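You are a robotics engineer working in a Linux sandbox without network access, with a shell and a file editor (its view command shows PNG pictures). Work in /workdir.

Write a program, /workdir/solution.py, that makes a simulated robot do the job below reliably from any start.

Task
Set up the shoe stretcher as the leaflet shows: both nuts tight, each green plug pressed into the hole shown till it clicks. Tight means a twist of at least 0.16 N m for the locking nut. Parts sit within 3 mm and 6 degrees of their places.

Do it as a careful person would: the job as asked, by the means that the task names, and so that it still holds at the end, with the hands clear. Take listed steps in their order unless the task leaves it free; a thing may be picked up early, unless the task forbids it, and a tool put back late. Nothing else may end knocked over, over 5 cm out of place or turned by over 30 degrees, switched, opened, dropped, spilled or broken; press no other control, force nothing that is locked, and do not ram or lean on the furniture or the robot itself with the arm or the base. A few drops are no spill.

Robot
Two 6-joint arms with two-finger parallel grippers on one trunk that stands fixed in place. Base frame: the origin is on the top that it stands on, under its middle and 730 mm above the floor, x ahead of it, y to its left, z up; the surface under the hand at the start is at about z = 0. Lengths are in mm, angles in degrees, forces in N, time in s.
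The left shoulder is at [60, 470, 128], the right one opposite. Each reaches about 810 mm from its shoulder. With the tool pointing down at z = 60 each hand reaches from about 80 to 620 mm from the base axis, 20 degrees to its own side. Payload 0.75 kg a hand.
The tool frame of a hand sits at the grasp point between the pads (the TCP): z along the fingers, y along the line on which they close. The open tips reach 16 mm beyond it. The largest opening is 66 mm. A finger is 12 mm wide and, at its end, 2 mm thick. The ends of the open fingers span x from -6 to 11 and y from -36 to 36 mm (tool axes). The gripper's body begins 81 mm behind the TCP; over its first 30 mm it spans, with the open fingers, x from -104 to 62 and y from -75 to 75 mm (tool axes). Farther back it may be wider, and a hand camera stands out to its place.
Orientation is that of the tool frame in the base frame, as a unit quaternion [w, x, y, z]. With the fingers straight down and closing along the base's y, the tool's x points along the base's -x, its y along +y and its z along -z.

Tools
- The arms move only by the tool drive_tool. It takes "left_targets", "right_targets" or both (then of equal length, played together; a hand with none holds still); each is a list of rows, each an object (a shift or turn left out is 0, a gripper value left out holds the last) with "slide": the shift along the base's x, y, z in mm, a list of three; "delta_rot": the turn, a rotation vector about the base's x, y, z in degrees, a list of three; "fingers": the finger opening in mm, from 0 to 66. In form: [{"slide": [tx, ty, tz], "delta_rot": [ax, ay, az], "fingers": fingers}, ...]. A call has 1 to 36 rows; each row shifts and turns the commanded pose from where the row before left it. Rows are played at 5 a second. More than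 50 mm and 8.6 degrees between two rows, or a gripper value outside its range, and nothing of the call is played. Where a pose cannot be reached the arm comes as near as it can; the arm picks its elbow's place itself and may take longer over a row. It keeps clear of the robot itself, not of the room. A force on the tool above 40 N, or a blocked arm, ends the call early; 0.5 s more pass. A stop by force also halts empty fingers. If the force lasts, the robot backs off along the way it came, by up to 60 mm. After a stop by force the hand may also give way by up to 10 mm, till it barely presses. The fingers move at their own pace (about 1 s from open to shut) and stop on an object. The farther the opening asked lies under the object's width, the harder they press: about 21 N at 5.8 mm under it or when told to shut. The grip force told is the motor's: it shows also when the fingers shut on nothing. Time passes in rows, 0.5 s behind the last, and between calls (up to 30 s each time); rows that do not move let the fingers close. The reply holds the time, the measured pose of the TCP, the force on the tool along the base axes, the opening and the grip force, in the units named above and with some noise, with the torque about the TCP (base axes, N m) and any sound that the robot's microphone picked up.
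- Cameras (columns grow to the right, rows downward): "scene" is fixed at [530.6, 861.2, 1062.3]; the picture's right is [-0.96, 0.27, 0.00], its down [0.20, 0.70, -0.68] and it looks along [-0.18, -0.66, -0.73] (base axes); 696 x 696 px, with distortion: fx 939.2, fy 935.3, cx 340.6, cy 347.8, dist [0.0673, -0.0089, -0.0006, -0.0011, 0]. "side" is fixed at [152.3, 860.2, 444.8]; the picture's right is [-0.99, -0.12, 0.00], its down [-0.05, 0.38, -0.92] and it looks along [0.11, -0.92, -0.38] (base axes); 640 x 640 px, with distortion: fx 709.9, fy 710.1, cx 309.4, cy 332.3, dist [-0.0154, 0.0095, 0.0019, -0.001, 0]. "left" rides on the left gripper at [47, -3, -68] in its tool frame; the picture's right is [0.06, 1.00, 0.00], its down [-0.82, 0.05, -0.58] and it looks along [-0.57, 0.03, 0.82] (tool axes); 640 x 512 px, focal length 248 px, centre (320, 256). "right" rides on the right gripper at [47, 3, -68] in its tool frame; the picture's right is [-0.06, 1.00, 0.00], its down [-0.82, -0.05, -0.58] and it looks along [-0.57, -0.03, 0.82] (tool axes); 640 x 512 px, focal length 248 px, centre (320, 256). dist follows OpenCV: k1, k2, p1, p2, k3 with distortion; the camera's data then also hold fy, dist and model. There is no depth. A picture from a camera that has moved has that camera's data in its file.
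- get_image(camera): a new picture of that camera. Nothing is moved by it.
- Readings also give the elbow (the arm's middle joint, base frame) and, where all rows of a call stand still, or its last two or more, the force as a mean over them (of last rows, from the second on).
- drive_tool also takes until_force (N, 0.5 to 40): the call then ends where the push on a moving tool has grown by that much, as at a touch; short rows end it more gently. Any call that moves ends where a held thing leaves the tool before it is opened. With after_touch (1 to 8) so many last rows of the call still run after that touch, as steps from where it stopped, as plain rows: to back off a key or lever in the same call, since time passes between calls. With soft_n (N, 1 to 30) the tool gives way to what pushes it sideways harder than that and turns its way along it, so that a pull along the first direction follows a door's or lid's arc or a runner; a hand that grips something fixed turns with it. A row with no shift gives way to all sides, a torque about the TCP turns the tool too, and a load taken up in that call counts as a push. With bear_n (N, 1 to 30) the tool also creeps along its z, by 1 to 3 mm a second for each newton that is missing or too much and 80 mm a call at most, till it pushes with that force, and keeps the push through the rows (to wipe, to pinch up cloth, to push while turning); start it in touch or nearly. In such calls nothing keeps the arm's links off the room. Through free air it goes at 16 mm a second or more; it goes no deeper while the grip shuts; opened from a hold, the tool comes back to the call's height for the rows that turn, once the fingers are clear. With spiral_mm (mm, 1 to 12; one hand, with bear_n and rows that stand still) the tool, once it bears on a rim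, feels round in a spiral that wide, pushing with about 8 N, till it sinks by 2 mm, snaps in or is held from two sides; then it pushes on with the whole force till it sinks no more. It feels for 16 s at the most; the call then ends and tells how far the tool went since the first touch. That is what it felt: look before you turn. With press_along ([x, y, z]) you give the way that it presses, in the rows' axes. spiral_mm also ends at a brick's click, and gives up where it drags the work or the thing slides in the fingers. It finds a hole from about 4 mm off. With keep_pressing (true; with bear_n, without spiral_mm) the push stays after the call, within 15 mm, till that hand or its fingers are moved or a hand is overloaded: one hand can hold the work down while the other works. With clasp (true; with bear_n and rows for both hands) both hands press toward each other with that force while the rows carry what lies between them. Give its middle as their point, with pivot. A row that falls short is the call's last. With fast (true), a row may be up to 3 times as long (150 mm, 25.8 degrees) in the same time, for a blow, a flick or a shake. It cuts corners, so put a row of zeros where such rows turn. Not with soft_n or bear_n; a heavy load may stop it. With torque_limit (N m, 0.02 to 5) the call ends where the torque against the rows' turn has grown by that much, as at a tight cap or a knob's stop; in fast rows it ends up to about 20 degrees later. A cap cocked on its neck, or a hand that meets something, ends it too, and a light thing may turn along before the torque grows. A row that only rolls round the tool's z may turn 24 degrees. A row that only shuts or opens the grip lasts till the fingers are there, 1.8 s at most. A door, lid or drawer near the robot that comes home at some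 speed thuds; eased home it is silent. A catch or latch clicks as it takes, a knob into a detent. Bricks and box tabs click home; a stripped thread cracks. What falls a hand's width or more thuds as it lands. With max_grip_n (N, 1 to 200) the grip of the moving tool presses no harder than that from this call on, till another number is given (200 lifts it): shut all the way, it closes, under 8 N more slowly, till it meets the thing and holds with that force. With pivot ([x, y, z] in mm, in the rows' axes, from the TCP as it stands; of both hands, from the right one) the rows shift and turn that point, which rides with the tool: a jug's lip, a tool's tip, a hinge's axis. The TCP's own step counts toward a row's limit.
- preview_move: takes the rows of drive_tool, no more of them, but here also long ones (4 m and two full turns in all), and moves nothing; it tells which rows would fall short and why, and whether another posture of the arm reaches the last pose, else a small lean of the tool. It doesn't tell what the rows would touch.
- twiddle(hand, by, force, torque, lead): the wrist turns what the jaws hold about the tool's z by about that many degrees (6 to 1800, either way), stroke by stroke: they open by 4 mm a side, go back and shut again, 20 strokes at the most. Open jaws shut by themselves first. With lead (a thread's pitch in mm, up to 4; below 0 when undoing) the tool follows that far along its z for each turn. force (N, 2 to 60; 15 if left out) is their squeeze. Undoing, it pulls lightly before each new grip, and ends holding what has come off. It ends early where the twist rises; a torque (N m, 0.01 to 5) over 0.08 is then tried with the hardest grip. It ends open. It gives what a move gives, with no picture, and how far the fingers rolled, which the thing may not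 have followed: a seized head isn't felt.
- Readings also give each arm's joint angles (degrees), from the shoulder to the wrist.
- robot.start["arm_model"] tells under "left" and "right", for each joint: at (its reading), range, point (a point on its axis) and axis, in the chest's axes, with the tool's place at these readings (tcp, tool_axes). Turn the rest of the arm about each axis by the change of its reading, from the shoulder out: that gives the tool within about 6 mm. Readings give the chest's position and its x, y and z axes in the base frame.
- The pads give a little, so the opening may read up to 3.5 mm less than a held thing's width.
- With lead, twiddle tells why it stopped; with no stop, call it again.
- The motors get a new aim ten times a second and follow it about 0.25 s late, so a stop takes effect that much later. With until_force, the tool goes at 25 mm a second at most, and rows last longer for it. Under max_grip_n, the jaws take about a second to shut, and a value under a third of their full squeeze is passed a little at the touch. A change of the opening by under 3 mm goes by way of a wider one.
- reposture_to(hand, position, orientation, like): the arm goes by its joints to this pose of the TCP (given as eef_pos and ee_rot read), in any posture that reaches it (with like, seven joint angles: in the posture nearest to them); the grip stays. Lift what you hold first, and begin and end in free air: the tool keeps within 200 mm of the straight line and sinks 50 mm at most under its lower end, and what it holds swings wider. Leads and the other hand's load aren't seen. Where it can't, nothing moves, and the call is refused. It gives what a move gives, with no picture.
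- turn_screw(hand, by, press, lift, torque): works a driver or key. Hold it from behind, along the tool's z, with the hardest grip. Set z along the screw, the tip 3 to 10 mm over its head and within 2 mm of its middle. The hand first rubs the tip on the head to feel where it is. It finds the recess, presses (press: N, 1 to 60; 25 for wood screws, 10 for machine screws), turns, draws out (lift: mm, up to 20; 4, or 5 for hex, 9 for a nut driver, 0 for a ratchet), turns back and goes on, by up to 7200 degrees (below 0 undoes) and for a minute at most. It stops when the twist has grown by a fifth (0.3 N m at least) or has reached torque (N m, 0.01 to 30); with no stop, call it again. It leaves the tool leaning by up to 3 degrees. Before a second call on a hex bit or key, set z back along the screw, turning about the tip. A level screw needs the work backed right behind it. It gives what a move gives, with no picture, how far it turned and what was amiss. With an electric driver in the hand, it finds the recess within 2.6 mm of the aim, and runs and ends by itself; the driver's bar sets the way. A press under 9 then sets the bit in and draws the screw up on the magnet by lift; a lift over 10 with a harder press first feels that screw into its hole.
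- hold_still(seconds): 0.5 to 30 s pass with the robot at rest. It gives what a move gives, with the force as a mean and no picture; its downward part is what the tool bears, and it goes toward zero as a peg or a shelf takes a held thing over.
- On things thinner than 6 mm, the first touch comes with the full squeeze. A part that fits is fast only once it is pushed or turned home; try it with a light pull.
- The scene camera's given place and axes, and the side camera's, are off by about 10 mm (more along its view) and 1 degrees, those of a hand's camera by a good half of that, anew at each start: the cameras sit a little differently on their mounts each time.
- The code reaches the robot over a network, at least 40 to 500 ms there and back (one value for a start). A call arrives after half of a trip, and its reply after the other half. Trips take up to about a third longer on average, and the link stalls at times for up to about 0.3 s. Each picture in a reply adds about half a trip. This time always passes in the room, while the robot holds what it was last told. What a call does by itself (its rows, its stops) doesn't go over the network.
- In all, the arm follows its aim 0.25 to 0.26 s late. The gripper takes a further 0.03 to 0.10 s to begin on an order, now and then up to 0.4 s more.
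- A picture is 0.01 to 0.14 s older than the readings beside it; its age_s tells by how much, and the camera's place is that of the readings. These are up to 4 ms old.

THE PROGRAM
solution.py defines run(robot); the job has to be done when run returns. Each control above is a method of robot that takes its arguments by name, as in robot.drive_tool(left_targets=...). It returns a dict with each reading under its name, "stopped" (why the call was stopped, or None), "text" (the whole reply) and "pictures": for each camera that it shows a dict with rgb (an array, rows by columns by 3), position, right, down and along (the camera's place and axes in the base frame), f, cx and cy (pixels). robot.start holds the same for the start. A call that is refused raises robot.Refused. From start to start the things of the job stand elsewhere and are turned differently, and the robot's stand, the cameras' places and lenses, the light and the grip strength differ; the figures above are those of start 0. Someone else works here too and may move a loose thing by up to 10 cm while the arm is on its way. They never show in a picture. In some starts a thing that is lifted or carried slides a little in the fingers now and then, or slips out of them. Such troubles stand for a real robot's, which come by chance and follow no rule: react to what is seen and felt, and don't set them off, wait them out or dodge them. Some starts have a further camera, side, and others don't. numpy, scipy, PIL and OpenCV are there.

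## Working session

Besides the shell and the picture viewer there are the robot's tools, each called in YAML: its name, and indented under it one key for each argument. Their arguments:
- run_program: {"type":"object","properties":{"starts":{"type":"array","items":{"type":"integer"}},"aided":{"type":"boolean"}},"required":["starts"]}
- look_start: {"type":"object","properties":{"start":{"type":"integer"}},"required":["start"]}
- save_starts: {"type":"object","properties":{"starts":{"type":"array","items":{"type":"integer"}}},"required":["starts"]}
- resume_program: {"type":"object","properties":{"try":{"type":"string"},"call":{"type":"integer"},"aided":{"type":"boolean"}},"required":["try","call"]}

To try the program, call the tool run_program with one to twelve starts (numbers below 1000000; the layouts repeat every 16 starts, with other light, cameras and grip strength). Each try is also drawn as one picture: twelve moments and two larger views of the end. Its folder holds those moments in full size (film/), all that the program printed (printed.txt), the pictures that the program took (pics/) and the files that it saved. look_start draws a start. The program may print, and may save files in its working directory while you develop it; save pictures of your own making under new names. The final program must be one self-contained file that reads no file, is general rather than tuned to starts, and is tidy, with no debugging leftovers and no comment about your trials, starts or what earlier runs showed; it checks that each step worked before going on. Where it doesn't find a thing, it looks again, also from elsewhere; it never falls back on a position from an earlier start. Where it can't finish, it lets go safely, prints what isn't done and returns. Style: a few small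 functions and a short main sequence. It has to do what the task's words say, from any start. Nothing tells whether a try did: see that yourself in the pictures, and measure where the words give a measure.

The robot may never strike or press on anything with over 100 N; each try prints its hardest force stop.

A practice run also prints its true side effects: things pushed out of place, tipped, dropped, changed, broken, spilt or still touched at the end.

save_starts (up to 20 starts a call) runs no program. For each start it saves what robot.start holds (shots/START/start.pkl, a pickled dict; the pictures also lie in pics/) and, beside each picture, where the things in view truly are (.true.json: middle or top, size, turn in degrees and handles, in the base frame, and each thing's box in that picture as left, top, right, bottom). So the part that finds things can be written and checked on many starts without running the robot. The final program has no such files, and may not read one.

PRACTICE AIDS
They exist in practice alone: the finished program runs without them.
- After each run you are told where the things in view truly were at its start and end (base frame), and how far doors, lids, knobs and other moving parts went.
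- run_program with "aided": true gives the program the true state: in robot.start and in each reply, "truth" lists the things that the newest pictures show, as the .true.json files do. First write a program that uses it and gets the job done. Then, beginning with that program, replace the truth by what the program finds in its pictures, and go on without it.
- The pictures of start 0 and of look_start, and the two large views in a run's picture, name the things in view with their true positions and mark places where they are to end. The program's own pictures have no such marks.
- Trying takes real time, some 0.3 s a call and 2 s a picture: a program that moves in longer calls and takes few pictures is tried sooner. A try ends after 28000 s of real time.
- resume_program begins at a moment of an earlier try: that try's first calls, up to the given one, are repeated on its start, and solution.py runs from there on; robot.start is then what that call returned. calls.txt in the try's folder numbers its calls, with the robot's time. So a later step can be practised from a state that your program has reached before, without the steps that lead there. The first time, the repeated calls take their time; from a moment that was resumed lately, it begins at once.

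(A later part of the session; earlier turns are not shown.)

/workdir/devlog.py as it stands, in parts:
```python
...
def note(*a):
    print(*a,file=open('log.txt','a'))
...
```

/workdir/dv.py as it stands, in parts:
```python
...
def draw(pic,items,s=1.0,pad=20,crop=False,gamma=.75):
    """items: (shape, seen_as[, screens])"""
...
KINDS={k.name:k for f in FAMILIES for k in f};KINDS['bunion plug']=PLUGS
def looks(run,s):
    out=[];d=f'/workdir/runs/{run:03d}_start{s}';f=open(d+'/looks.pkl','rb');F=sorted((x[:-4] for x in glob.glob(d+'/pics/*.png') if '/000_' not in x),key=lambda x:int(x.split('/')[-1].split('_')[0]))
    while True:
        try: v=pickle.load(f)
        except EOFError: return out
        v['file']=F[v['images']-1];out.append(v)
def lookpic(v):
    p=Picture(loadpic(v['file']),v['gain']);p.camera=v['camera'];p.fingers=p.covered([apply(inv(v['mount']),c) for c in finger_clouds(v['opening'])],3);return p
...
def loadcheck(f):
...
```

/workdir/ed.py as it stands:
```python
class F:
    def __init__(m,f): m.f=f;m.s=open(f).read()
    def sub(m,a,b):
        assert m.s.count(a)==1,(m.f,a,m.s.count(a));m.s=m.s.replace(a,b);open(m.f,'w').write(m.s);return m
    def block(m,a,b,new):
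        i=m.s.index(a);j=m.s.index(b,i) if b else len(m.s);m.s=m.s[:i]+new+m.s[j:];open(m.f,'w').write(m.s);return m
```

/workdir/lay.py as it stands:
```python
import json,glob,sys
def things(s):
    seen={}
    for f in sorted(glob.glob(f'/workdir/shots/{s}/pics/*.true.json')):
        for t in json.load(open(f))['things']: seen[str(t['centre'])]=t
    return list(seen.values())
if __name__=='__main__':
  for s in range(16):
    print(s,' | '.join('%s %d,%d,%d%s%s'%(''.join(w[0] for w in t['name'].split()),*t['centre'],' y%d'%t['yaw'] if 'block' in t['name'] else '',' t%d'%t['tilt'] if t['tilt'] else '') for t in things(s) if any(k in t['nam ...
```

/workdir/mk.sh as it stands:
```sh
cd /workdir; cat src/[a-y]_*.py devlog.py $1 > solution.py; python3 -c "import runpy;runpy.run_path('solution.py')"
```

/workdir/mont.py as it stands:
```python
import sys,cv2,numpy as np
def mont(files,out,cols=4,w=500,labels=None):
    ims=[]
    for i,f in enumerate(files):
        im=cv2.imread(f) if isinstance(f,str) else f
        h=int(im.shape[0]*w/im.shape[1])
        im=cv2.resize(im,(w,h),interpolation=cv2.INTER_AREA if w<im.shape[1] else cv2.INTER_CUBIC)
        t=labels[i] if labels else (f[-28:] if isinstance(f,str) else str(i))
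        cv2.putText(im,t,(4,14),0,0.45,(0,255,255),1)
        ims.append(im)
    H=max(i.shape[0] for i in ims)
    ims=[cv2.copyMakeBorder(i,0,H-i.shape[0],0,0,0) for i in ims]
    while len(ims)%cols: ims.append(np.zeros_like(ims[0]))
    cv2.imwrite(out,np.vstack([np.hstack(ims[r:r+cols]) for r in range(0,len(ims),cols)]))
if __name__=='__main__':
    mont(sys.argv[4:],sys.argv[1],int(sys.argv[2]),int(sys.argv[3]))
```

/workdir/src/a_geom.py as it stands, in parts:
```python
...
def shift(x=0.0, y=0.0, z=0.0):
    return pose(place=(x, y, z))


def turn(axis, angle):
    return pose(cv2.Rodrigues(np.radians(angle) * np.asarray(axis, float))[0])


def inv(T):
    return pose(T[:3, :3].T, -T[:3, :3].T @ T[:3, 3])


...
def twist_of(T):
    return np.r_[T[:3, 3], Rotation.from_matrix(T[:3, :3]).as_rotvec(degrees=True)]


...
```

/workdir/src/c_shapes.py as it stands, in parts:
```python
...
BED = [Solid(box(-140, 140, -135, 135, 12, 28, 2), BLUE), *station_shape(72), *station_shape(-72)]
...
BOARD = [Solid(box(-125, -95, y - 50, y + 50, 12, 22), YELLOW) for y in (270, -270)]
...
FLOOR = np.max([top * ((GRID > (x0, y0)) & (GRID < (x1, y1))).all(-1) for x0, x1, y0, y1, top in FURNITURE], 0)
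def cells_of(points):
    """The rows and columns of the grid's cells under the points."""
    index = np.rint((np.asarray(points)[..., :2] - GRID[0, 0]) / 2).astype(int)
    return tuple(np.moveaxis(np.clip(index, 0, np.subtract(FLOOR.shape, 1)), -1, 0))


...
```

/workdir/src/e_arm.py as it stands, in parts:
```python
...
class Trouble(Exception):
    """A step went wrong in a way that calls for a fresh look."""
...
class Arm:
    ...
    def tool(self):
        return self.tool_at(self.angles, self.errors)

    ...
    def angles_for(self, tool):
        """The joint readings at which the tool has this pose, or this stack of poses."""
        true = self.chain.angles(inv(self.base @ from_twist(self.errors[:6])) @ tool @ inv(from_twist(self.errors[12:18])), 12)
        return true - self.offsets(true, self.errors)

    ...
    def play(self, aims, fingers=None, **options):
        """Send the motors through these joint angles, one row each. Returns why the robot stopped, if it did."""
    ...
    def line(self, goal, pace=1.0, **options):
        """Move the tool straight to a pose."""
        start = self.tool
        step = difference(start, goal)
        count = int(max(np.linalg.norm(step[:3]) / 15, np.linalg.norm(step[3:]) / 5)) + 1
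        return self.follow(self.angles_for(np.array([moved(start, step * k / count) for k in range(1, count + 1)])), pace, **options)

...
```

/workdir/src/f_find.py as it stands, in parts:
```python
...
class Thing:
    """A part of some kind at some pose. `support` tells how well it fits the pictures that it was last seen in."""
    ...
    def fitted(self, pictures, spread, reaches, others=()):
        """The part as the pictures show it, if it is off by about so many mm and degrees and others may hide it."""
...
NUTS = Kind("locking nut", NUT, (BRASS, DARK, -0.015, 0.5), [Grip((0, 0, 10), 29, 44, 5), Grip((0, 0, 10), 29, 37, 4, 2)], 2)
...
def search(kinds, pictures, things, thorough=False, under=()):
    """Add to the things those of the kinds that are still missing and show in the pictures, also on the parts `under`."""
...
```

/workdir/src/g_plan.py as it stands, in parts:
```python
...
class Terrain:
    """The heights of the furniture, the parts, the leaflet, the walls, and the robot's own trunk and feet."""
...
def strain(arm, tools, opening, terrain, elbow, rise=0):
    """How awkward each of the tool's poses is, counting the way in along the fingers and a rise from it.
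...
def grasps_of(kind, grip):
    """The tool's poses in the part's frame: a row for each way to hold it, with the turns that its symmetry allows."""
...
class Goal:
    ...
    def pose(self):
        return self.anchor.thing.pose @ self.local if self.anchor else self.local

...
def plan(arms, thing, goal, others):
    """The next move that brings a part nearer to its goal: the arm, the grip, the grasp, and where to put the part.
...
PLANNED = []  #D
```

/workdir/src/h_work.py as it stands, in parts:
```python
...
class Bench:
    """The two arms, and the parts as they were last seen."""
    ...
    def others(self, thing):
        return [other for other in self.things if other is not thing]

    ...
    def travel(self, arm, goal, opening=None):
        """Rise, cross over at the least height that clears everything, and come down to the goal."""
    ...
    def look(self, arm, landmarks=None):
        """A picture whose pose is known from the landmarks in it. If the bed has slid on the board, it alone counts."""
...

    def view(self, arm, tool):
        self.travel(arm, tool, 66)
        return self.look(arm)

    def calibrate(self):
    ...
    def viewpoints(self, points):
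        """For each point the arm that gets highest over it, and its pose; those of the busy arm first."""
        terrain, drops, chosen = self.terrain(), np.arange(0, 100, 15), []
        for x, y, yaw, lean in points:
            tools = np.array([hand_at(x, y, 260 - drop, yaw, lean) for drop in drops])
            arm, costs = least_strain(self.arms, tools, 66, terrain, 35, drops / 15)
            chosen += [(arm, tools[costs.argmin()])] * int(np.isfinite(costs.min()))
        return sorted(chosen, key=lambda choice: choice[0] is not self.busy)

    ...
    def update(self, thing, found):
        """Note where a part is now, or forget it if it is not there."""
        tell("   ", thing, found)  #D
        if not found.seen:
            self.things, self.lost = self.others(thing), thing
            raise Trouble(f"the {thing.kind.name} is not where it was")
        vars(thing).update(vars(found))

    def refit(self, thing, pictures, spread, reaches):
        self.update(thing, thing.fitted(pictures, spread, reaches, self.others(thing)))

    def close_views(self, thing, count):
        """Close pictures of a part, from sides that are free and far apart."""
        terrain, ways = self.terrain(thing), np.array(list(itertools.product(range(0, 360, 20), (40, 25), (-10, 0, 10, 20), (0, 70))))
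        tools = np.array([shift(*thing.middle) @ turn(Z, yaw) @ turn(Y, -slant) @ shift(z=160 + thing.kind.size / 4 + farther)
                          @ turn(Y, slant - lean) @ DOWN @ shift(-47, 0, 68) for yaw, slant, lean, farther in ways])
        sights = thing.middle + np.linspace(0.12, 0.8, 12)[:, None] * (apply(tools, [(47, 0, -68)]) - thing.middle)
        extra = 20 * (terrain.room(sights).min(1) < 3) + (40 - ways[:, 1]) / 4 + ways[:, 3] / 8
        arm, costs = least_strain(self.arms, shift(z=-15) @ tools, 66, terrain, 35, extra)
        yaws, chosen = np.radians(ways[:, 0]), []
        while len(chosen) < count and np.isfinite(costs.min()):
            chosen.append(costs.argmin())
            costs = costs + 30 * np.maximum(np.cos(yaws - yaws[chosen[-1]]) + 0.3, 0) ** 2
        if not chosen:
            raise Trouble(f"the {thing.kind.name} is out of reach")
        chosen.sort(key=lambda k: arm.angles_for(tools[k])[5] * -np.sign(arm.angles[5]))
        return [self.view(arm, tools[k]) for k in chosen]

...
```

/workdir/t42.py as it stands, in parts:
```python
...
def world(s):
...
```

View /tmp/m.png

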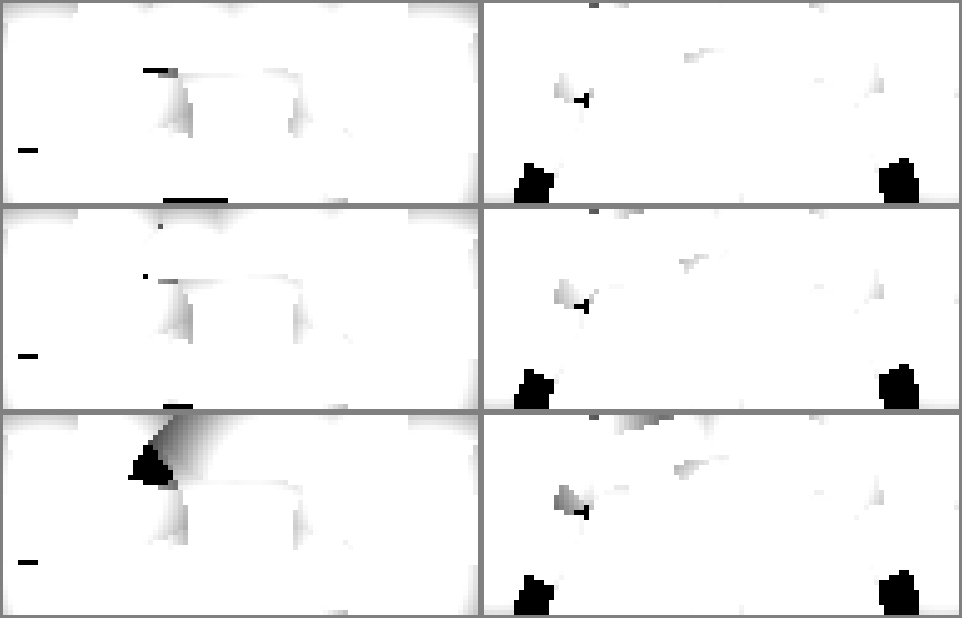

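```bash
cd /workdir && python3 - <<'E'
from ed import F
F('src/h_work.py').sub("key=lambda choice: choice[0] is not self.busy)","key=lambda choice: (choice[0] is not self.busy, choice[0].side))")
E
grep -n "not where it was" -B6 -A2 runs/023_start53/log.txt | cut -c1-220 | head -120
```

```text
350-    down [ 0.5 -0.3  0.6  0.4 -0.1  0. ] open 36.3 grip 32.3 F [  5.1 -10.2   2.6]
351-    #73 long pale toe block sup 1.02 at [11.1 62.  40.3] t1 d [ 1.1 -1.   0.3 -0.8 -0.5 -0.2] | true [-1.7  0.4  0.3] t0 y-90
352-GOAL long pale toe block t936
353-CHECK call 573 cpu 72
354-  move t936 short pale toe block left [ 0.6  0.   0.5 -0.   0. ] [ 40. 268.  37.] -> [10. 81. 40.] tilt 0
355-    #74 short pale toe block sup 0.00 at [ 99.5 251.4  10.8] t0 d [-0.4  2.7  0.   0.  -0.  -0.5] | true [14.1 57.1  0.9] t0 y-77
356:  TROUBLE the short pale toe block is not where it was
357-CHECK call 578 cpu 73
358-      look#76 left sup 0.93 n 339 [ 0.5 -0.1 -0.7  0.   0.1  0. ] moving 0.36
--
429-      sunk 0.91 0.83 [ 0.3 -0.3 -0.1]
430-    #99 plug sup 0.91 at [  78.6 -472.1   21.8] t180 d [-0.3  0.1  0. ] | true [ 0.4 -0.9  0.1] t180
431-  move t1157 plug right [  26.8    3.2    3.3 -135.     0. ] [  79. -472.    8.] -> [   0. -342.   22.] tilt 180
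432-   [718 drive_tool t1167] stopped in row 8 (right hand): the force on the tool passed its limit at 40 N (the readings are from after the stop); the commanded pose is now the measured one
433-  TROUBLE stopped in row 8 (right hand): the force on the tool passed its limit at 40 N (the readings are from after the stop); the commanded pose is now the measured one
434-    #101 short dark toe block sup 0.62 at [ 10.  -81.7  39.9] t1 d [ 0.3 -0.   0.1  2.  -0.3  0.5] | true [0.1 1.2 0.7] t0 y-90
435:  TROUBLE the short dark toe block is not where it was
436-CHECK call 724 cpu 96
437-  survey 0 [('short dark toe block', -50.0, -100.0, 66.0, 0, 0.98)]
--
442-      sunk 0.92 0.80 [-0.2 -0.1 -0.4]
443-    #106 plug sup 0.92 at [  78.8 -472.    21.8] t180 d [ 0.2  0.  -0. ] | true [ 0.2 -1.   0.1] t180
444-  move t1212 plug right [ 26.9   3.5   2.9 135.    0. ] [  79. -472.    8.] -> [  -0. -370.   22.] tilt 180
445-   [742 drive_tool t1229] stopped in row 4 (right hand): the force on the tool passed its limit at 40 N (the readings are from after the stop); the commanded pose is now the measured one
446-  TROUBLE stopped in row 4 (right hand): the force on the tool passed its limit at 40 N (the readings are from after the stop); the commanded pose is now the measured one
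447-    #108 short dark toe block sup 0.60 at [  9.9 -81.5  39.9] t2 d [-0.2  0.1 -0.6  2.7  0.3  0.6] | true [0.1 1.6 1.1] t0 y-90
448:  TROUBLE the short dark toe block is not where it was
449-CHECK call 748 cpu 104
450-  survey 0 [('short dark toe block', -50.0, -100.0, 66.0, 0, 0.97)]
--
454-      sunk 0.91 0.82 [-0.2 -0.  -0.7]
455-    #113 plug sup 0.91 at [  78.8 -472.2   21.8] t180 d [-0.  -0.2 -0. ] | true [ 0.2 -0.8  0.1] t180
456-  move t1276 plug right [ 26.9   3.5   2.9 135.    0. ] [  79. -472.    8.] -> [  -0. -370.   22.] tilt 180
457-   [766 drive_tool t1293] stopped in row 4 (right hand): the force on the tool passed its limit at 41 N (the readings are from after the stop); the commanded pose is now the measured one
458-  TROUBLE stopped in row 4 (right hand): the force on the tool passed its limit at 41 N (the readings are from after the stop); the commanded pose is now the measured one
459-    #115 short dark toe block sup 0.59 at [  9.9 -81.3  40. ] t3 d [-0.2  0.4 -0.7  3.1  0.3  0.8] | true [0.  1.7 1.2] t0 y-90
460:  TROUBLE the short dark toe block is not where it was
461-CHECK call 772 cpu 111
462-  survey 0 [('short dark toe block', -50.0, -100.0, 66.0, 0, 0.97)]
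--
466-      sunk 0.92 0.82 [-0.2 -0.5 -0.2]
467-    #120 plug sup 0.92 at [  78.8 -471.9   21.6] t180 d [ 0.   0.3 -0.2] | true [ 0.2 -1.1  0.3] t180
468-  move t1340 plug right [ 27.    3.6   2.9 135.    0. ] [  79. -472.    7.] -> [  -0. -370.   22.] tilt 180
469-   [790 drive_tool t1356] stopped in row 3 (right hand): the force on the tool passed its limit at 40 N (the readings are from after the stop); the commanded pose is now the measured one
470-  TROUBLE stopped in row 3 (right hand): the force on the tool passed its limit at 40 N (the readings are from after the stop); the commanded pose is now the measured one
471-    #122 short dark toe block sup 0.57 at [  9.8 -81.2  40.1] t3 d [-0.4  0.5 -0.8  3.3  0.4  0.9] | true [0.1 1.8 1.2] t0 y-90
472:  TROUBLE the short dark toe block is not where it was
473-CHECK call 796 cpu 118
474-  survey 0 [('short dark toe block', -50.0, -100.0, 66.0, 0, 0.98)]
--
478-      sunk 0.90 0.83 [-0.2 -0.2 -0.4]
479-    #127 plug sup 0.90 at [  78.8 -472.1   21.8] t180 d [ 0.  -0.2  0.2] | true [ 0.2 -0.9  0.1] t180
480-  move t1403 plug right [ 26.9   3.5   2.9 135.    0. ] [  79. -472.    7.] -> [  -0. -370.   22.] tilt 180
481-   [814 drive_tool t1420] stopped in row 4 (right hand): the force on the tool passed its limit at 40 N (the readings are from after the stop); the commanded pose is now the measured one
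482-  TROUBLE stopped in row 4 (right hand): the force on the tool passed its limit at 40 N (the readings are from after the stop); the commanded pose is now the measured one
483-    #129 short dark toe block sup 0.60 at [  9.8 -81.3  39.9] t3 d [-0.4  0.4 -0.8  3.2  0.4  0.7] | true [0.1 1.7 1.3] t0 y-90
484:  TROUBLE the short dark toe block is not where it was
485-CHECK call 820 cpu 126
486-  survey 0 [('short dark toe block', -50.0, -100.0, 66.0, 0, 0.97)]
--
490-      sunk 0.90 0.82 [-0.2 -0.2 -0.6]
491-    #134 plug sup 0.90 at [  78.7 -472.    21.7] t180 d [-0.1  0.  -0.1] | true [ 0.3 -1.   0.2] t180
492-  move t1466 plug right [ 26.9   3.5   2.9 135.    0. ] [  79. -472.    7.] -> [  -0. -370.   22.] tilt 180
493-   [838 drive_tool t1483] stopped in row 4 (right hand): the force on the tool passed its limit at 40 N (the readings are from after the stop); the commanded pose is now the measured one
494-  TROUBLE stopped in row 4 (right hand): the force on the tool passed its limit at 40 N (the readings are from after the stop); the commanded pose is now the measured one
495-    #136 short dark toe block sup 0.58 at [  9.8 -81.3  39.9] t3 d [-0.3  0.4 -0.6  3.2  0.3  0.8] | true [0.2 1.8 1.3] t0 y-90
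496:  TROUBLE the short dark toe block is not where it was
497-CHECK call 844 cpu 133
498-  survey 0 [('short dark toe block', -50.0, -100.0, 66.0, 0, 0.97)]
--
502-      sunk 0.93 0.83 [-0.3 -0.1 -0.6]
503-    #141 plug sup 0.93 at [  78.9 -472.2   21.9] t180 d [ 0.1 -0.2  0.2] | true [ 0.1 -0.8 -0. ] t180
504-  move t1530 plug right [ 26.9   3.4   2.9 135.    0. ] [  79. -472.    8.] -> [  -0. -370.   22.] tilt 180
505-   [862 drive_tool t1546] stopped in row 4 (right hand): the force on the tool passed its limit at 40 N (the readings are from after the stop); the commanded pose is now the measured one
506-  TROUBLE stopped in row 4 (right hand): the force on the tool passed its limit at 40 N (the readings are from after the stop); the commanded pose is now the measured one
507-    #143 short dark toe block sup 0.59 at [  9.7 -81.3  40.2] t3 d [-0.4  0.4 -0.5  3.3  0.3  0.8] | true [0.3 1.9 1.2] t0 y-90
508:  TROUBLE the short dark toe block is not where it was
509-CHECK call 868 cpu 140
510-  survey 0 [('short dark toe block', -50.0, -100.0, 66.0, 0, 0.97)]
--
515-      sunk 0.92 0.82 [-0.3 -0.2 -0.5]
516-    #148 plug sup 0.92 at [  78.7 -472.    21.8] t180 d [-0.2  0.2 -0.1] | true [ 0.3 -1.   0.1] t180
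517-  move t1594 plug right [ 26.9   3.5   2.9 135.    0. ] [  79. -472.    7.] -> [  -0. -370.   22.] tilt 180
518-   [886 drive_tool t1612] stopped in row 4 (right hand): the force on the tool passed its limit at 40 N (the readings are from after the stop); the commanded pose is now the measured one
519-  TROUBLE stopped in row 4 (right hand): the force on the tool passed its limit at 40 N (the readings are from after the stop); the commanded pose is now the measured one
520-    #150 short dark toe block sup 0.58 at [  9.8 -81.3  40.1] t3 d [-0.4  0.4 -0.6  3.4  0.4  0.8] | true [0.2 1.8 1.2] t0 y-90
521:  TROUBLE the short dark toe block is not where it was
522-CHECK call 892 cpu 149
523-  survey 0 [('short dark toe block', -50.0, -100.0, 66.0, 0, 0.97)]
```

```bash
cd /workdir && cat > t53.py <<'E'
from dv import *
L=looks(23,53);b,goals=loadcheck('runs/023_start53/check724.pkl')
b0,goals0=loadcheck(sorted(glob.glob('runs/023_start53/check*.pkl'),key=lambda f:int(f.split('check')[1][:-4]))[7+0])
print(sorted(int(f.split('check')[1][:-4]) for f in glob.glob('runs/023_start53/check*.pkl')))
V=[v for v in L if v['n'] in (100,101)]
th=b.things
toe=Thing(KINDS['short dark toe block'],shift(10,-81,40))
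ims=[]
for v in V:
    p=lookpic(v);print(v['n'],v['hand'],v['support'],v['tool'][:3,3])
    for oth in ([],th):
        f=toe.fitted([p],(4,4,4,4,4,4),(12,7,4,2.5),oth);print('  single',f.support,twist_of(f.pose).round(1))
    ims.append(draw(p,[(toe.kind.shape,inv(p.camera)@toe.pose),(BED+BOARD,inv(p.camera))],1.2))
f=toe.fitted([lookpic(v) for v in V],(4,4,4,4,4,4),(12,7,4,2.5),th);print('joint',f.support,twist_of(f.pose).round(1))
f=toe.fitted([lookpic(v) for v in V],(1,1,.5,.4,.4,.7),(4,2.5),th);print('joint',f.support,twist_of(f.pose).round(1))
cv2.imwrite('/tmp/m.png',np.hstack(ims))
E
python3 t53.py
```

```text
[41, 106, 169, 211, 361, 534, 573, 578, 582, 613, 652, 688, 706, 724, 728, 748, 752, 772, 776, 796, 800, 820, 824, 844, 848, 868, 872, 892]
100 right 0.7707232387978015 [  20.24 -124.86  143.43]
  single 0.8937536978024883 [ 10.2 -81.9  40.6  -0.7  -0.1  -0.3]
  single 0.8937536978024883 [ 10.2 -81.9  40.6  -0.7  -0.1  -0.3]
101 right 0.6133150575410902 [-109.2  -149.25  144.23]
  single 0.7873949083221944 [  9.9 -84.3  39.5  -1.2   0.1  -0.7]
  single 0.7873949083221944 [  9.9 -84.3  39.5  -1.2   0.1  -0.7]
joint 0.616829026645125 [ 10.  -81.7  39.9   1.2  -0.1   0. ]
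joint 0.6108336461756273 [  9.9 -81.8  39.9   0.2  -0.1   0. ]
```

View /tmp/m.png

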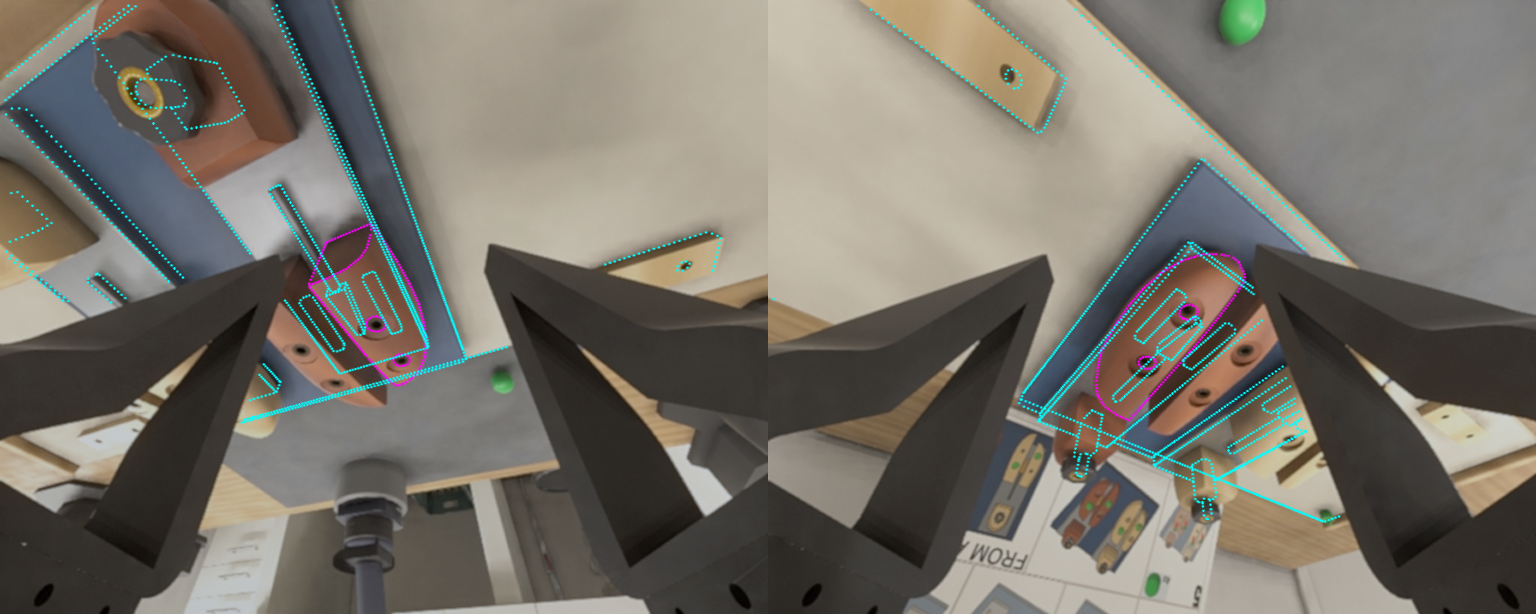

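```bash
cd /workdir && python3 - <<'E'
from ed import F
f=F('src/h_work.py')
f.sub('''    def view(self, arm, tool):
        self.travel(arm, tool, 66)
        return self.look(arm)
''','''    def view(self, arm, tool, landmarks=None):
        self.travel(arm, tool, 66)
        return self.look(arm, landmarks)
''')
f.sub('''        return [self.view(arm, tools[k]) for k in chosen]''','''        return [self.view(arm, tools[k], BED if abs(thing.middle[:2]).max() < 130 else None) for k in chosen]''')
f.sub('''        self.update(thing, thing.fitted(pictures, spread, reaches, self.others(thing)))
''','''        """Note where the pictures show a part: all of them together or, if they disagree, the first that shows it."""
        for some in [pictures, *zip(pictures)]:
            if (found := thing.fitted(some, spread, reaches, self.others(thing))).seen:
                break
        self.update(thing, found)
''')
E
grep -n "TROUBLE\|survey" runs/023_start61/log.txt | cut -c1-400 | head -8; ls runs/023_start61/check*
```

```text
4:  survey 0 [('dark heel block', 62.0, -355.0, 33.0, 1, 0.84), ('long dark toe block', 63.0, -185.0, 38.0, 0, 0.99), ('short dark toe block', 40.0, -267.0, 38.0, 0, 0.96), ('pale heel block', 62.0, 356.0, 32.0, 1, 0.95), ('long pale toe block', 30.0, 188.0, 37.0, 0, 1.04), ('short pale toe block', 40.0, 268.0, 37.0, 0, 0.94), ('plug', -194.0, -78.0, 16.0, 1, 1.04), ('plug', -144.0, 162.0, 27.0, 2
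59:  TROUBLE the locking nut is out of reach
61:  TROUBLE the locking nut is out of reach
63:  TROUBLE the locking nut is out of reach
65:  TROUBLE the locking nut is out of reach
67:  TROUBLE the locking nut is out of reach
69:  TROUBLE the locking nut is out of reach
71:  TROUBLE the locking nut is out of reach
runs/023_start61/check129.pkl
runs/023_start61/check130.pkl
runs/023_start61/check131.pkl
runs/023_start61/check41.pkl
runs/023_start61/check85.pkl
```

```bash
cd /workdir && cat > t54.py <<'E'
from dv import *
import t42
b,goals=loadcheck('runs/023_start61/check129.pkl')
b.view=lambda arm,tool,l=None:(arm.name,tool[:3,3].round(),arm.angles_for(tool).round())
for t in b.things:
    if t.kind is NUTS:
        print(t.middle)
        try: print(b.close_views(t,3))
        except Trouble as e: print(e)
        for g in goals[2:4]:
            m=plan(b.arms,t,g,b.others(t));print(m and (m[0].name,m[3].pose[:3,3]),PLANNED)
# map of where close views / grasps exist
for s in (2,0,4):
    arms,things=t42.world(s);b=Bench.__new__(Bench);b.arms=arms;b.things=[];b.busy=None;b.view=lambda *a:1
    ter=Terrain([],arms[0].base);b.terrain=lambda w=None:ter
    G=grasps_of(NUTS,NUTS.grips[0])
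    print('stand',arms[0].base[:2,3])
    for x in range(180,-281,-40):
        row=''
        for y in range(540,-541,-45):
            h=FLOOR[cells_of((x,y))];th=Thing(NUTS,shift(x,y,h))
            if ter.heights[0][cells_of((x,y))]>100: row+=' ##';continue
            try: n=len(b.close_views(th,3))
            except Trouble: n=0
            ok=any(np.isfinite(strain(a,th.pose@G[:,::2],44,ter,45).min()) for a in arms)
            row+=' %d%s'%(n,'g' if ok else '-')
        print('%5d'%x,row)
E
time python3 t54.py
```

```text
[-142.77 -369.35   18.48]
[('right', array([ -90., -278.,  132.]), array([ 23., -22., 131.,   0.,  74., 140.])), ('right', array([-124., -473.,  132.]), array([ -32.,  -26.,  134.,    1.,   75., -135.])), ('right', array([ -62., -437.,  132.]), array([ -17.,  -18.,  127.,    1.,   73., -160.]))]
('right', array([ -34.75, -321.25,   26.7 ])) [np.float64(29.498763159145206), np.float64(4.429618748363314), np.float64(4.799385392193532), np.float64(-142.5), 1]
('right', array([ -34.75, -321.25,   26.7 ])) [np.float64(31.247289791381046), np.float64(4.429618748363314), np.float64(4.799385392193532), np.float64(-142.5), 1]
[-39.41 356.01  18.85]
[('left', array([ 18., 377.,  79.]), array([  32.,    8.,  110.,    2.,   62., -127.])), ('left', array([-86., 395.,  79.]), array([ 41.,  -9., 130.,   1.,  59.,   2.])), ('left', array([-50., 296.,  79.]), array([ 49.,   8., 109.,   2.,  63., 129.]))]
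('left', array([-230.75,  -28.75,   14.7 ])) [np.float64(28.615277947871554), np.float64(4.6669364743900275), np.float64(3.6727946236704634), np.float64(-135.0), 1]
('left', array([-230.75,  -28.75,   14.7 ])) [np.float64(30.363804580107395), np.float64(4.6669364743900275), np.float64(3.6727946236704634), np.float64(-135.0), 1]
stand [-350.    5.]
  180  3g 3g 3g 3g 3g 3g 3g 3g 3g 3g 3- 3g 3- 3g 3- 3g 3g 3g 3g 3g 3g 3g 3g 3g 3g
  140  3g 3g 3g 3g 3g 3g 3g 3g 3g 3g 3- 3- 3- 3- 3- 3g 3g 3g 3g 3g 3g 3g 3g 3g 3g
  100  3g 3g 3g 3g 3g 3g 3g 3g 3g 3g 3g 3g 3g 3g 3g 3g 3g 3g 3g 3g 3g 3g 3g 3g 3g
   60  3g 3g 3g 3g 3g 3g 3g 3g 3g 3g 3g 3g 3g 3g 3g 3g 3g 3g 3g 3g 3g 3g 3g 3g 3g
   20  3g 3g 3g 3g 3g 3g 3g 3g 3g 3g 3g 3g 3g 3g 3g 3g 3g 3g 3g 3g 3g 3g 3g 3g 3g
  -20  3g 3g 3g 3g 3g 3g 3g 3g 3g 3g 3g 3g 3g 3g 3g 3g 3g 3g 3g 3g 3g 3g 3g 3g 3g
  -60  3g 3g 3g 3g 3g 3g 3g 3g 3g 3g 3g 3g 3g 3g 3g 3g 3g 3g 3g 3g 3g 3g 3g 3g 3g
 -100  3g 3g 3g 3g 3g 3g 3g 3g 3g 3g 3- 3g 3g 3g 3- 3g 3g 3g 3g 3g 3g 3g 3g 3g 3g
 -140  3g 3g 3g 3g 3g 3g 3g 3g 3g 3g 3- 3- 3- 3- 3- 3g 3g 3g 3g 3g 3g 3g 3g 3g 3g
 -180  3g 3g 3- 3g 3g 3g 3g 3g 3g 3g 3g 3g 3g 3g 3g 3g 3g 3g 3g 3g 3g 3g 3- 3g 3g
 -220  3- ## ## 3- 3g 3g 3g 3g 3g 3g 3g 3g 3g 3g 3g 3g 3g 3g 3g 3g 3g ## ## ## 3-
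 -260  ## ## ## ## 3g 3g 3g 3g 3g 3g 3g 3g 3g 3g 3g 3g 3g 3g 3g 3g 3g ## ## ## ##
stand [-350.   55.]
  180  3g 3g 3g 3g 3g 3g 3g 3g 3g 3g 3- 3- 3g 3g 3- 3g 3g 3g 3g 3g 3g 3g 3g 3g 3g
  140  3g 3g 3g 3g 3g 3g 3g 3g 3g 3g 3- 3- 3- 3- 3- 3g 3g 3g 3g 3g 3g 3g 3g 3g 3g
  100  3g 3g 3g 3g 3g 3g 3g 3g 3g 3g 3g 3g 3g 3g 3g 3g 3g 3g 3g 3g 3g 3g 3g 3g 3g
   60  3g 3g 3g 3g 3g 3g 3g 3g 3g 3g 3g 3g 3g 3g 3g 3g 3g 3g 3g 3g 3g 3g 3g 3g 3g
   20  3g 3g 3g 3g 3g 3g 3g 3g 3g 3g 3g 3g 3g 3g 3g 3g 3g 3g 3g 3g 3g 3g 3g 3g 3g
  -20  3g 3g 3g 3g 3g 3g 3g 3g 3g 3g 3g 3g 3g 3g 3g 3g 3g 3g 3g 3g 3g 3g 3g 3g 3g
  -60  3g 3g 3g 3g 3g 3g 3g 3g 3g 3g 3g 3g 3g 3g 3g 3g 3g 3g 3g 3g 3g 3g 3g 3g 3g
 -100  3g 3g 3g 3g 3g 3g 3g 3g 3g 3g 3- 3g 3g 3g 3- 3g 3g 3g 3g 3g 3g 3g 3g 3g 3g
 -140  3g 3g 3g 3g 3g 3g 3g 3g 3g 3g 3- 3- 3- 3- 3- 3g 3g 3g 3g 3g 3g 3g 3g 3g 3g
 -180  3g 3g 3g 3g 3g 3g 3g 3g 3g 3g 3g 3g 3g 3g 3g 3g 3g 3g 3g 3g 3g 3- 3g 3g 3g
 -220  ## ## 3- 3g 3g 3g 3g 3g 3g 3g 3g 3g 3g 3g 3g 3g 3g 3g 3g 3g ## ## ## 3- 3g
 -260  ## ## ## 3g 3g 3g 3g 3g 3g 3g 3g 3g 3g 3g 3g 3g 3g 3g 3g 3- ## ## ## ## 0-
stand [-350.  105.]
  180  3g 3g 3g 3g 3g 3g 3g 3g 3g 3g 3- 3g 3g 3g 3- 3g 3g 3g 3g 3g 3g 3g 3g 3g 3g
  140  3g 3g 3g 3g 3g 3g 3g 3g 3g 3- 3- 3- 3- 3- 3- 3g 3g 3g 3g 3g 3g 3g 3g 3g 3g
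  100  3g 3g 3g 3g 3g 3g 3g 3g 3g 3g 3g 3g 3g 3g 3g 3g 3g 3g 3g 3g 3g 3g 3g 3g 3g
   60  3g 3g 3g 3g 3g 3g 3g 3g 3g 3g 3g 3g 3g 3g 3g 3g 3g 3g 3g 3g 3g 3g 3g 3g 3g
   20  3g 3g 3g 3g 3g 3g 3g 3g 3g 3g 3g 3g 3g 3g 3g 3g 3g 3g 3g 3g 3g 3g 3g 3g 3g
  -20  3g 3g 3g 3g 3g 3g 3g 3g 3g 3g 3g 3g 3g 3g 3g 3g 3g 3g 3g 3g 3g 3g 3g 3g 3g
  -60  3g 3g 3g 3g 3g 3g 3g 3g 3g 3g 3g 3g 3g 3g 3g 3g 3g 3g 3g 3g 3g 3g 3g 3g 3g
 -100  3g 3g 3g 3g 3g 3g 3g 3g 3g 3g 3- 3g 3g 3g 3- 3g 3g 3g 3g 3g 3g 3g 3g 3g 3g
 -140  3g 3g 3g 3g 3g 3g 3g 3g 3g 3g 3- 3- 3- 3- 3- 3g 3g 3g 3g 3g 3g 3g 3g 3g 3g
 -180  3g 3g 3g 3g 3g 3g 3g 3g 3g 3g 3g 3g 3g 3g 3g 3g 3g 3g 3g 3g 3g 3g 3g 3g 3g
 -220  ## 3- 3g 3g 3g 3g 3g 3g 3g 3g 3g 3g 3g 3g 3g 3g 3g 3g 3g ## ## ## 3g 3g 3g
 -260  ## ## 3g 3g 3g 3g 3g 3g 3g 3g 3g 3g 3g 3g 3g 3g 3g 3g 3- ## ## ## ## 3- 3g
real	1m33.969s
user	1m32.061s
sys	0m1.872s
```

```bash
cd /workdir && grep -h "TROUBLE" runs/02*/log.txt | cut -c1-70 | sort | uniq -c | sort -rn; grep -l "slipped" runs/*/log.txt; grep -h "held sup" runs/023*/log.txt | awk '{print}' | python3 -c "
import sys,re,numpy as np
D=[]
for l in sys.stdin:
    m=re.search(r'sup ([\d.]+) d \[(.*?)\]',l);D.append([float(m[1])]+[float(x) for x in m[2].split()])
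D=np.array(D);print(len(D));i=np.argsort(-np.linalg.norm(D[:,1:4],axis=1))[:12];print(D[i])
"; df -h /workdir | tail -1
```

```text
     14   TROUBLE out of reach
     12   TROUBLE the pale heel block cannot be gripped
     12   TROUBLE the locking nut is out of reach
      8   TROUBLE the short dark toe block is not where it was
      6   TROUBLE stopped in row 4 (right hand): the force on the tool passed 
      4   TROUBLE stopped in row 3 (right hand): the arm was blocked; the comm
      3   TROUBLE the plug is not where it was
      3   TROUBLE the pale heel block is not where it was
      3   TROUBLE the locking nut is not where it was
      3   TROUBLE stopped in row 4 (right hand): the arm was blocked; the comm
      2   TROUBLE stopped in row 8 (right hand): the force on the tool passed 
      2   TROUBLE stopped in row 4 (right hand): the arm was blocked (forearm 
      1   TROUBLE the short pale toe block is not where it was
      1   TROUBLE the plug does not go in
      1   TROUBLE the long pale toe block is not where it was
      1   TROUBLE the long dark toe block is not where it was
      1   TROUBLE the locking nut does not go in
      1   TROUBLE the grip missed the plug
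      1   TROUBLE stopped in row 7 (right hand): the arm was blocked; the comm
      1   TROUBLE stopped in row 6 (right hand): the held thing left the tool;
      1   TROUBLE stopped in row 3 (right hand): the force on the tool passed 
      1   TROUBLE stopped in row 1 (right hand): the held thing left the tool;
      1   TROUBLE row 3 steps farther than a row can; nothing moved
239
[[ 0.62 -3.3  -0.1  -0.2  -0.4  -4.    0.  ]
 [ 0.85  2.    0.    2.5  -0.3   2.2  -0.7 ]
 [ 0.93 -0.1   2.8  -0.4  -0.9  -0.2  -2.  ]
 [ 1.01 -2.2  -0.    0.    0.1  -0.7  -0.  ]
 [ 0.86 -1.3  -0.    1.5  -0.3   1.5   0.3 ]
 [ 0.87  1.9  -0.    0.2   0.5   0.3  -0.1 ]
 [ 0.92  1.8   0.2   0.6   0.3  -0.3   0.3 ]
 [ 0.58  0.3  -0.3   1.8   0.1   1.6   0.2 ]
 [ 0.92  1.5  -0.1   0.9   0.1   0.6  -0.1 ]
 [ 0.66 -1.6   0.    0.4  -0.1  -4.9  -0.  ]
 [ 1.04  1.   -0.    1.3  -0.   -0.3   0.  ]
 [ 1.04  0.5  -0.   -1.5  -0.1   1.4   0.1 ]]
/dev/vda        252G  4.6G   77G   6% /
```

```bash
cd /workdir && grep -n "held thing left" -B8 -A14 runs/02*/log.txt | cut -c1-260 | head -80
```

```text
runs/021_start52/log.txt-297-    #70 short pale toe block sup 1.01 at [ 9.9 81.1 40.8] t0 d [-0.1  0.1  0.8  0.5 -0.  -0. ] | true [ 0.1 -0.9 -0.8] t0 y-90
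runs/021_start52/log.txt-298-GOAL short pale toe block True t783
runs/021_start52/log.txt-299-CHECK 6 call 512 cpu 56
runs/021_start52/log.txt-300-  move t678 long dark toe block right [ 0.  0.  0. -0.] [  95. -178.   37.] -> [ 10. -63.  40.] tilt 0
runs/021_start52/log.txt-301-    #71 long dark toe block sup 1.03 at [ 165.8 -192.2   12.7] t0 d [-0.  -0.7  1.8 -0.3 -0.5 -0.2] | true [ 0.5  1.  -0.2] t0 y-86
runs/021_start52/log.txt-302-    #72 long dark toe block sup 1.02 at [ 165.8 -192.5   12.3] t0 d [ 0.  -0.3 -0.4 -0.2  0.   0.1] | true [0.5 1.2 0.2] t0 y-86
runs/021_start52/log.txt-303-    at [-0.6  0.4  0.2 -0.  -0.  -0. ]
runs/021_start52/log.txt-304-    shut [-2.  -0.9 -1.8 -0.3  0.5  0.1] open 36.1 grip 32.9 F [-4.5 -1.2  1.9]
runs/021_start52/log.txt:305:   [525 drive_tool t804] stopped in row 6 (right hand): the held thing left the tool; the commanded pose is now the measured one
runs/021_start52/log.txt:306:  TROUBLE stopped in row 6 (right hand): the held thing left the tool; the commanded pose is now the measured one
runs/021_start52/log.txt-307-      look#74 right sup 0.94 n 300 [-0.2  1.2  0.6 -0.1 -0.1  0.1] moving 0.46
runs/021_start52/log.txt-308-  survey 0 [('long dark toe block', 84.0, -179.0, 37.0, 0.95)]
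runs/021_start52/log.txt-309-  move t813 long dark toe block right [ 0.  0.  0. -0.] [  84. -179.   37.] -> [ 10. -63.  40.] tilt 1
runs/021_start52/log.txt-310-    #75 long dark toe block sup 0.00 at [ 153.9 -191.7   10.4] t1 d [-1.4 -1.8 -0.3 -0.1  0.1 -1.2] | true [-45.8 -14.2   1. ] t0 y-86
runs/021_start52/log.txt-311-  TROUBLE the long dark toe block is not where it was
runs/021_start52/log.txt-312-      look#77 right sup 0.95 n 303 [-0.1  1.   0.1 -0.1 -0.1  0.1] moving 0.32
runs/021_start52/log.txt-313-  survey 0 [('long dark toe block', 37.0, -194.0, 37.0, 1.0)]
runs/021_start52/log.txt-314-  move t831 long dark toe block right [ 0.  0.  0. -0.] [  37. -194.   37.] -> [ 10. -63.  40.] tilt 0
runs/021_start52/log.txt-315-    #78 long dark toe block sup 1.04 at [ 108.4 -208.6   12.6] t0 d [ 0.4 -1.1  1.7 -0.1 -0.5 -0. ] | true [-0.1  1.8 -0.3] t0 y-86
runs/021_start52/log.txt-316-    #79 long dark toe block sup 1.03 at [ 108.  -208.7   12.9] t0 d [-0.4 -0.2  0.3 -0.2 -0.1  0.1] | true [ 0.4  2.1 -0.4] t0 y-86
runs/021_start52/log.txt-317-    at [ 0.3  0.1  0.5 -0.1  0.1 -0.1]
runs/021_start52/log.txt-318-    shut [ 0.3  0.1 -0.2 -0.3 -0.   0.4] open 35.9 grip 33.0 F [-0.4 -0.4  7.1]
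runs/021_start52/log.txt-319-    #80 held sup 0.91 d [ 3.   0.1  1.2  2.4  0.1 -0.9] off [ 0.8  1.  27.  -2.7 -0.3  0.9] | true [-1.3 -0.1 -0.6] t3 y-89
runs/021_start52/log.txt-320-    #81 held sup 0.91 d [ 0.  -0.1  0.   0.2  0.   0. ] off [ 1.2 -0.4 14.7 -0.3 -0.2  0.1] | true [-1.1  0.4 -0.2] t0 y-90
--
runs/023_start58/log.txt-407-    #79 long dark toe block sup 0.98 at [ 10.4 -62.4  41.2] t0 d [ 0.4  0.6  1.2 -0.2 -0.3 -0. ] | true [-0.2  0.3 -0.6] t0 y-90
runs/023_start58/log.txt-408-GOAL long dark toe block t913
runs/023_start58/log.txt-409-CHECK call 634 cpu 60
runs/023_start58/log.txt-410-  move t913 short dark toe block right [ 0.7  0.   0.7 -5.   0. ] [  39. -267.   38.] -> [ 10. -81.  40.] tilt 0
runs/023_start58/log.txt-411-    #80 short dark toe block sup 1.03 at [ 101.1 -248.3   11.6] t1 d [ 1.7  0.1 -0.2  1.2 -0.4  0.4] | true [-1.1  2.1  1.2] t0 y-90
runs/023_start58/log.txt-412-    #81 short dark toe block sup 1.03 at [ 101.2 -248.3   11.5] t1 d [ 0.1  0.  -0.1  0.2  0.3  0. ] | true [-1.3  2.2  1.1] t0 y-90
runs/023_start58/log.txt-413-    at [ 0.7 -1.  -0.5  0.  -0.2 -0.2]
runs/023_start58/log.txt-414-    shut [ 0.6 -1.  -0.6  0.  -0.2 -0.2] open 36.6 grip 22.4 F [-1.1 -0.9  3.2]
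runs/023_start58/log.txt:415:   [647 drive_tool t928] stopped in row 1 (right hand): the held thing left the tool; the commanded pose is now the measured one
runs/023_start58/log.txt:416:  TROUBLE stopped in row 1 (right hand): the held thing left the tool; the commanded pose is now the measured one
runs/023_start58/log.txt-417-CHECK call 650 cpu 61
runs/023_start58/log.txt-418-      look#83 right sup 0.93 n 336 [ 0.2  0.8 -0.8 -0.1  0.2 -0. ] moving 0.40
runs/023_start58/log.txt-419-  survey 0 [('short dark toe block', 38.0, -271.0, 37.0, 0, 1.02)]
runs/023_start58/log.txt-420-CHECK call 654 cpu 64
runs/023_start58/log.txt-421-  move t940 short dark toe block right [ 1.   0.3  0.7 -0.   0. ] [  38. -271.   37.] -> [ 10. -81.  40.] tilt 1
runs/023_start58/log.txt-422-      look#84 right sup 0.92 n 337 [-0.3  0.  -0.6 -0.1  0.1 -0.2] moving 0.36
runs/023_start58/log.txt-423-    #84 short dark toe block sup 1.04 at [  96.7 -250.3   10.9] t0 d [-0.2 -1.3  0.  -0.7 -0.  -0.2] | true [0.6 1.3 1.1] t0 y-88
runs/023_start58/log.txt-424-      look#85 right sup 0.96 n 235 [-0.2 -0.1 -0.1 -0.   0.  -0.1] moving 0.53
runs/023_start58/log.txt-425-    #85 short dark toe block sup 1.03 at [  96.8 -250.8   11. ] t0 d [ 0.1 -0.5  0.1 -0.2 -0.1 -0.2] | true [0.6 1.5 1. ] t0 y-88
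runs/023_start58/log.txt-426-    at [ 0.1 -0.5 -0.5 -0.4 -0.3 -0.1]
runs/023_start58/log.txt-427-    shut [ 1.3 -0.1 -0.  -0.3 -0.5 -0. ] open 36.4 grip 21.6 F [-0.3 -0.8  0.3]
runs/023_start58/log.txt-428-      look#86 right sup 0.72 n 112 [ 0.   0.7  2.9  0.3 -0.3  0.3] moving 0.42
runs/023_start58/log.txt-429-    #86 held sup 0.96 d [-0.1  0.2 -0.2 -0.1  0.1 -0.1] off [ 0.2  5.2 32.   0.7 -0.4  0.2] | true [-1.1  1.3 -1.2] t0 y-90
runs/023_start58/log.txt-430-      look#87 right sup 0.78 n 104 [ 0.3 -0.1  0.6  0.1 -0.   0. ] moving 0.42
```

```bash
cd /workdir
cat > exp.py <<'E'
CAP=2600
S=int(os.getcwd().split('start')[-1]) if 'start' in os.getcwd() else -1
INJECT={68:([0,1],{'pale heel block':('list',60),'dark heel block':('lean',60)}),
        69:([4,7],{'long pale toe block':('list',60),'short dark toe block':('list',-60)}),
        70:([4,5,10,11],{'plug':('over',0),'plug ':('over',14)}),
        71:([0,1,2],{'dark heel block':('bed',0),'locking nut':('bed',0)})}
if S in INJECT:
    CAP=1500;keep,todo=INJECT[S];_leaflet=leaflet;_seat=seat
    def leaflet():
        g=_leaflet();return [g[i] for i in keep]
    def seat(bench,arm,goal):
        key=next((k for k in todo if k.strip()==goal.kind.name),None)
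        if key and goal.caught:
            how,v=todo.pop(key);note('INJECT',key,how,v)
            if how=='over': bench.travel(arm,shift(v,0,goal.clear+20)@goal.pose@inv(arm.held.pose))
            elif how=='bed': bench.travel(arm,shift(-90,-20,45 if goal.kind.round else 60)@goal.pose@inv(arm.held.pose))
            else:
                arm.line(shift(z=115-arm.tool[2,3])@arm.tool);arm.line(arm.tool@turn(X if how=='list' else Y,v))
            arm.play([arm.aim]*4,66)
            if how in('list','lean'): arm.line(arm.tool@turn(X if how=='list' else Y,-v))
            raise Trouble('injected drop')
        return _seat(bench,arm,goal)
E
cp exp.py exp_inject.py; sh mk.sh exp.py
```

```text
(no output)
```

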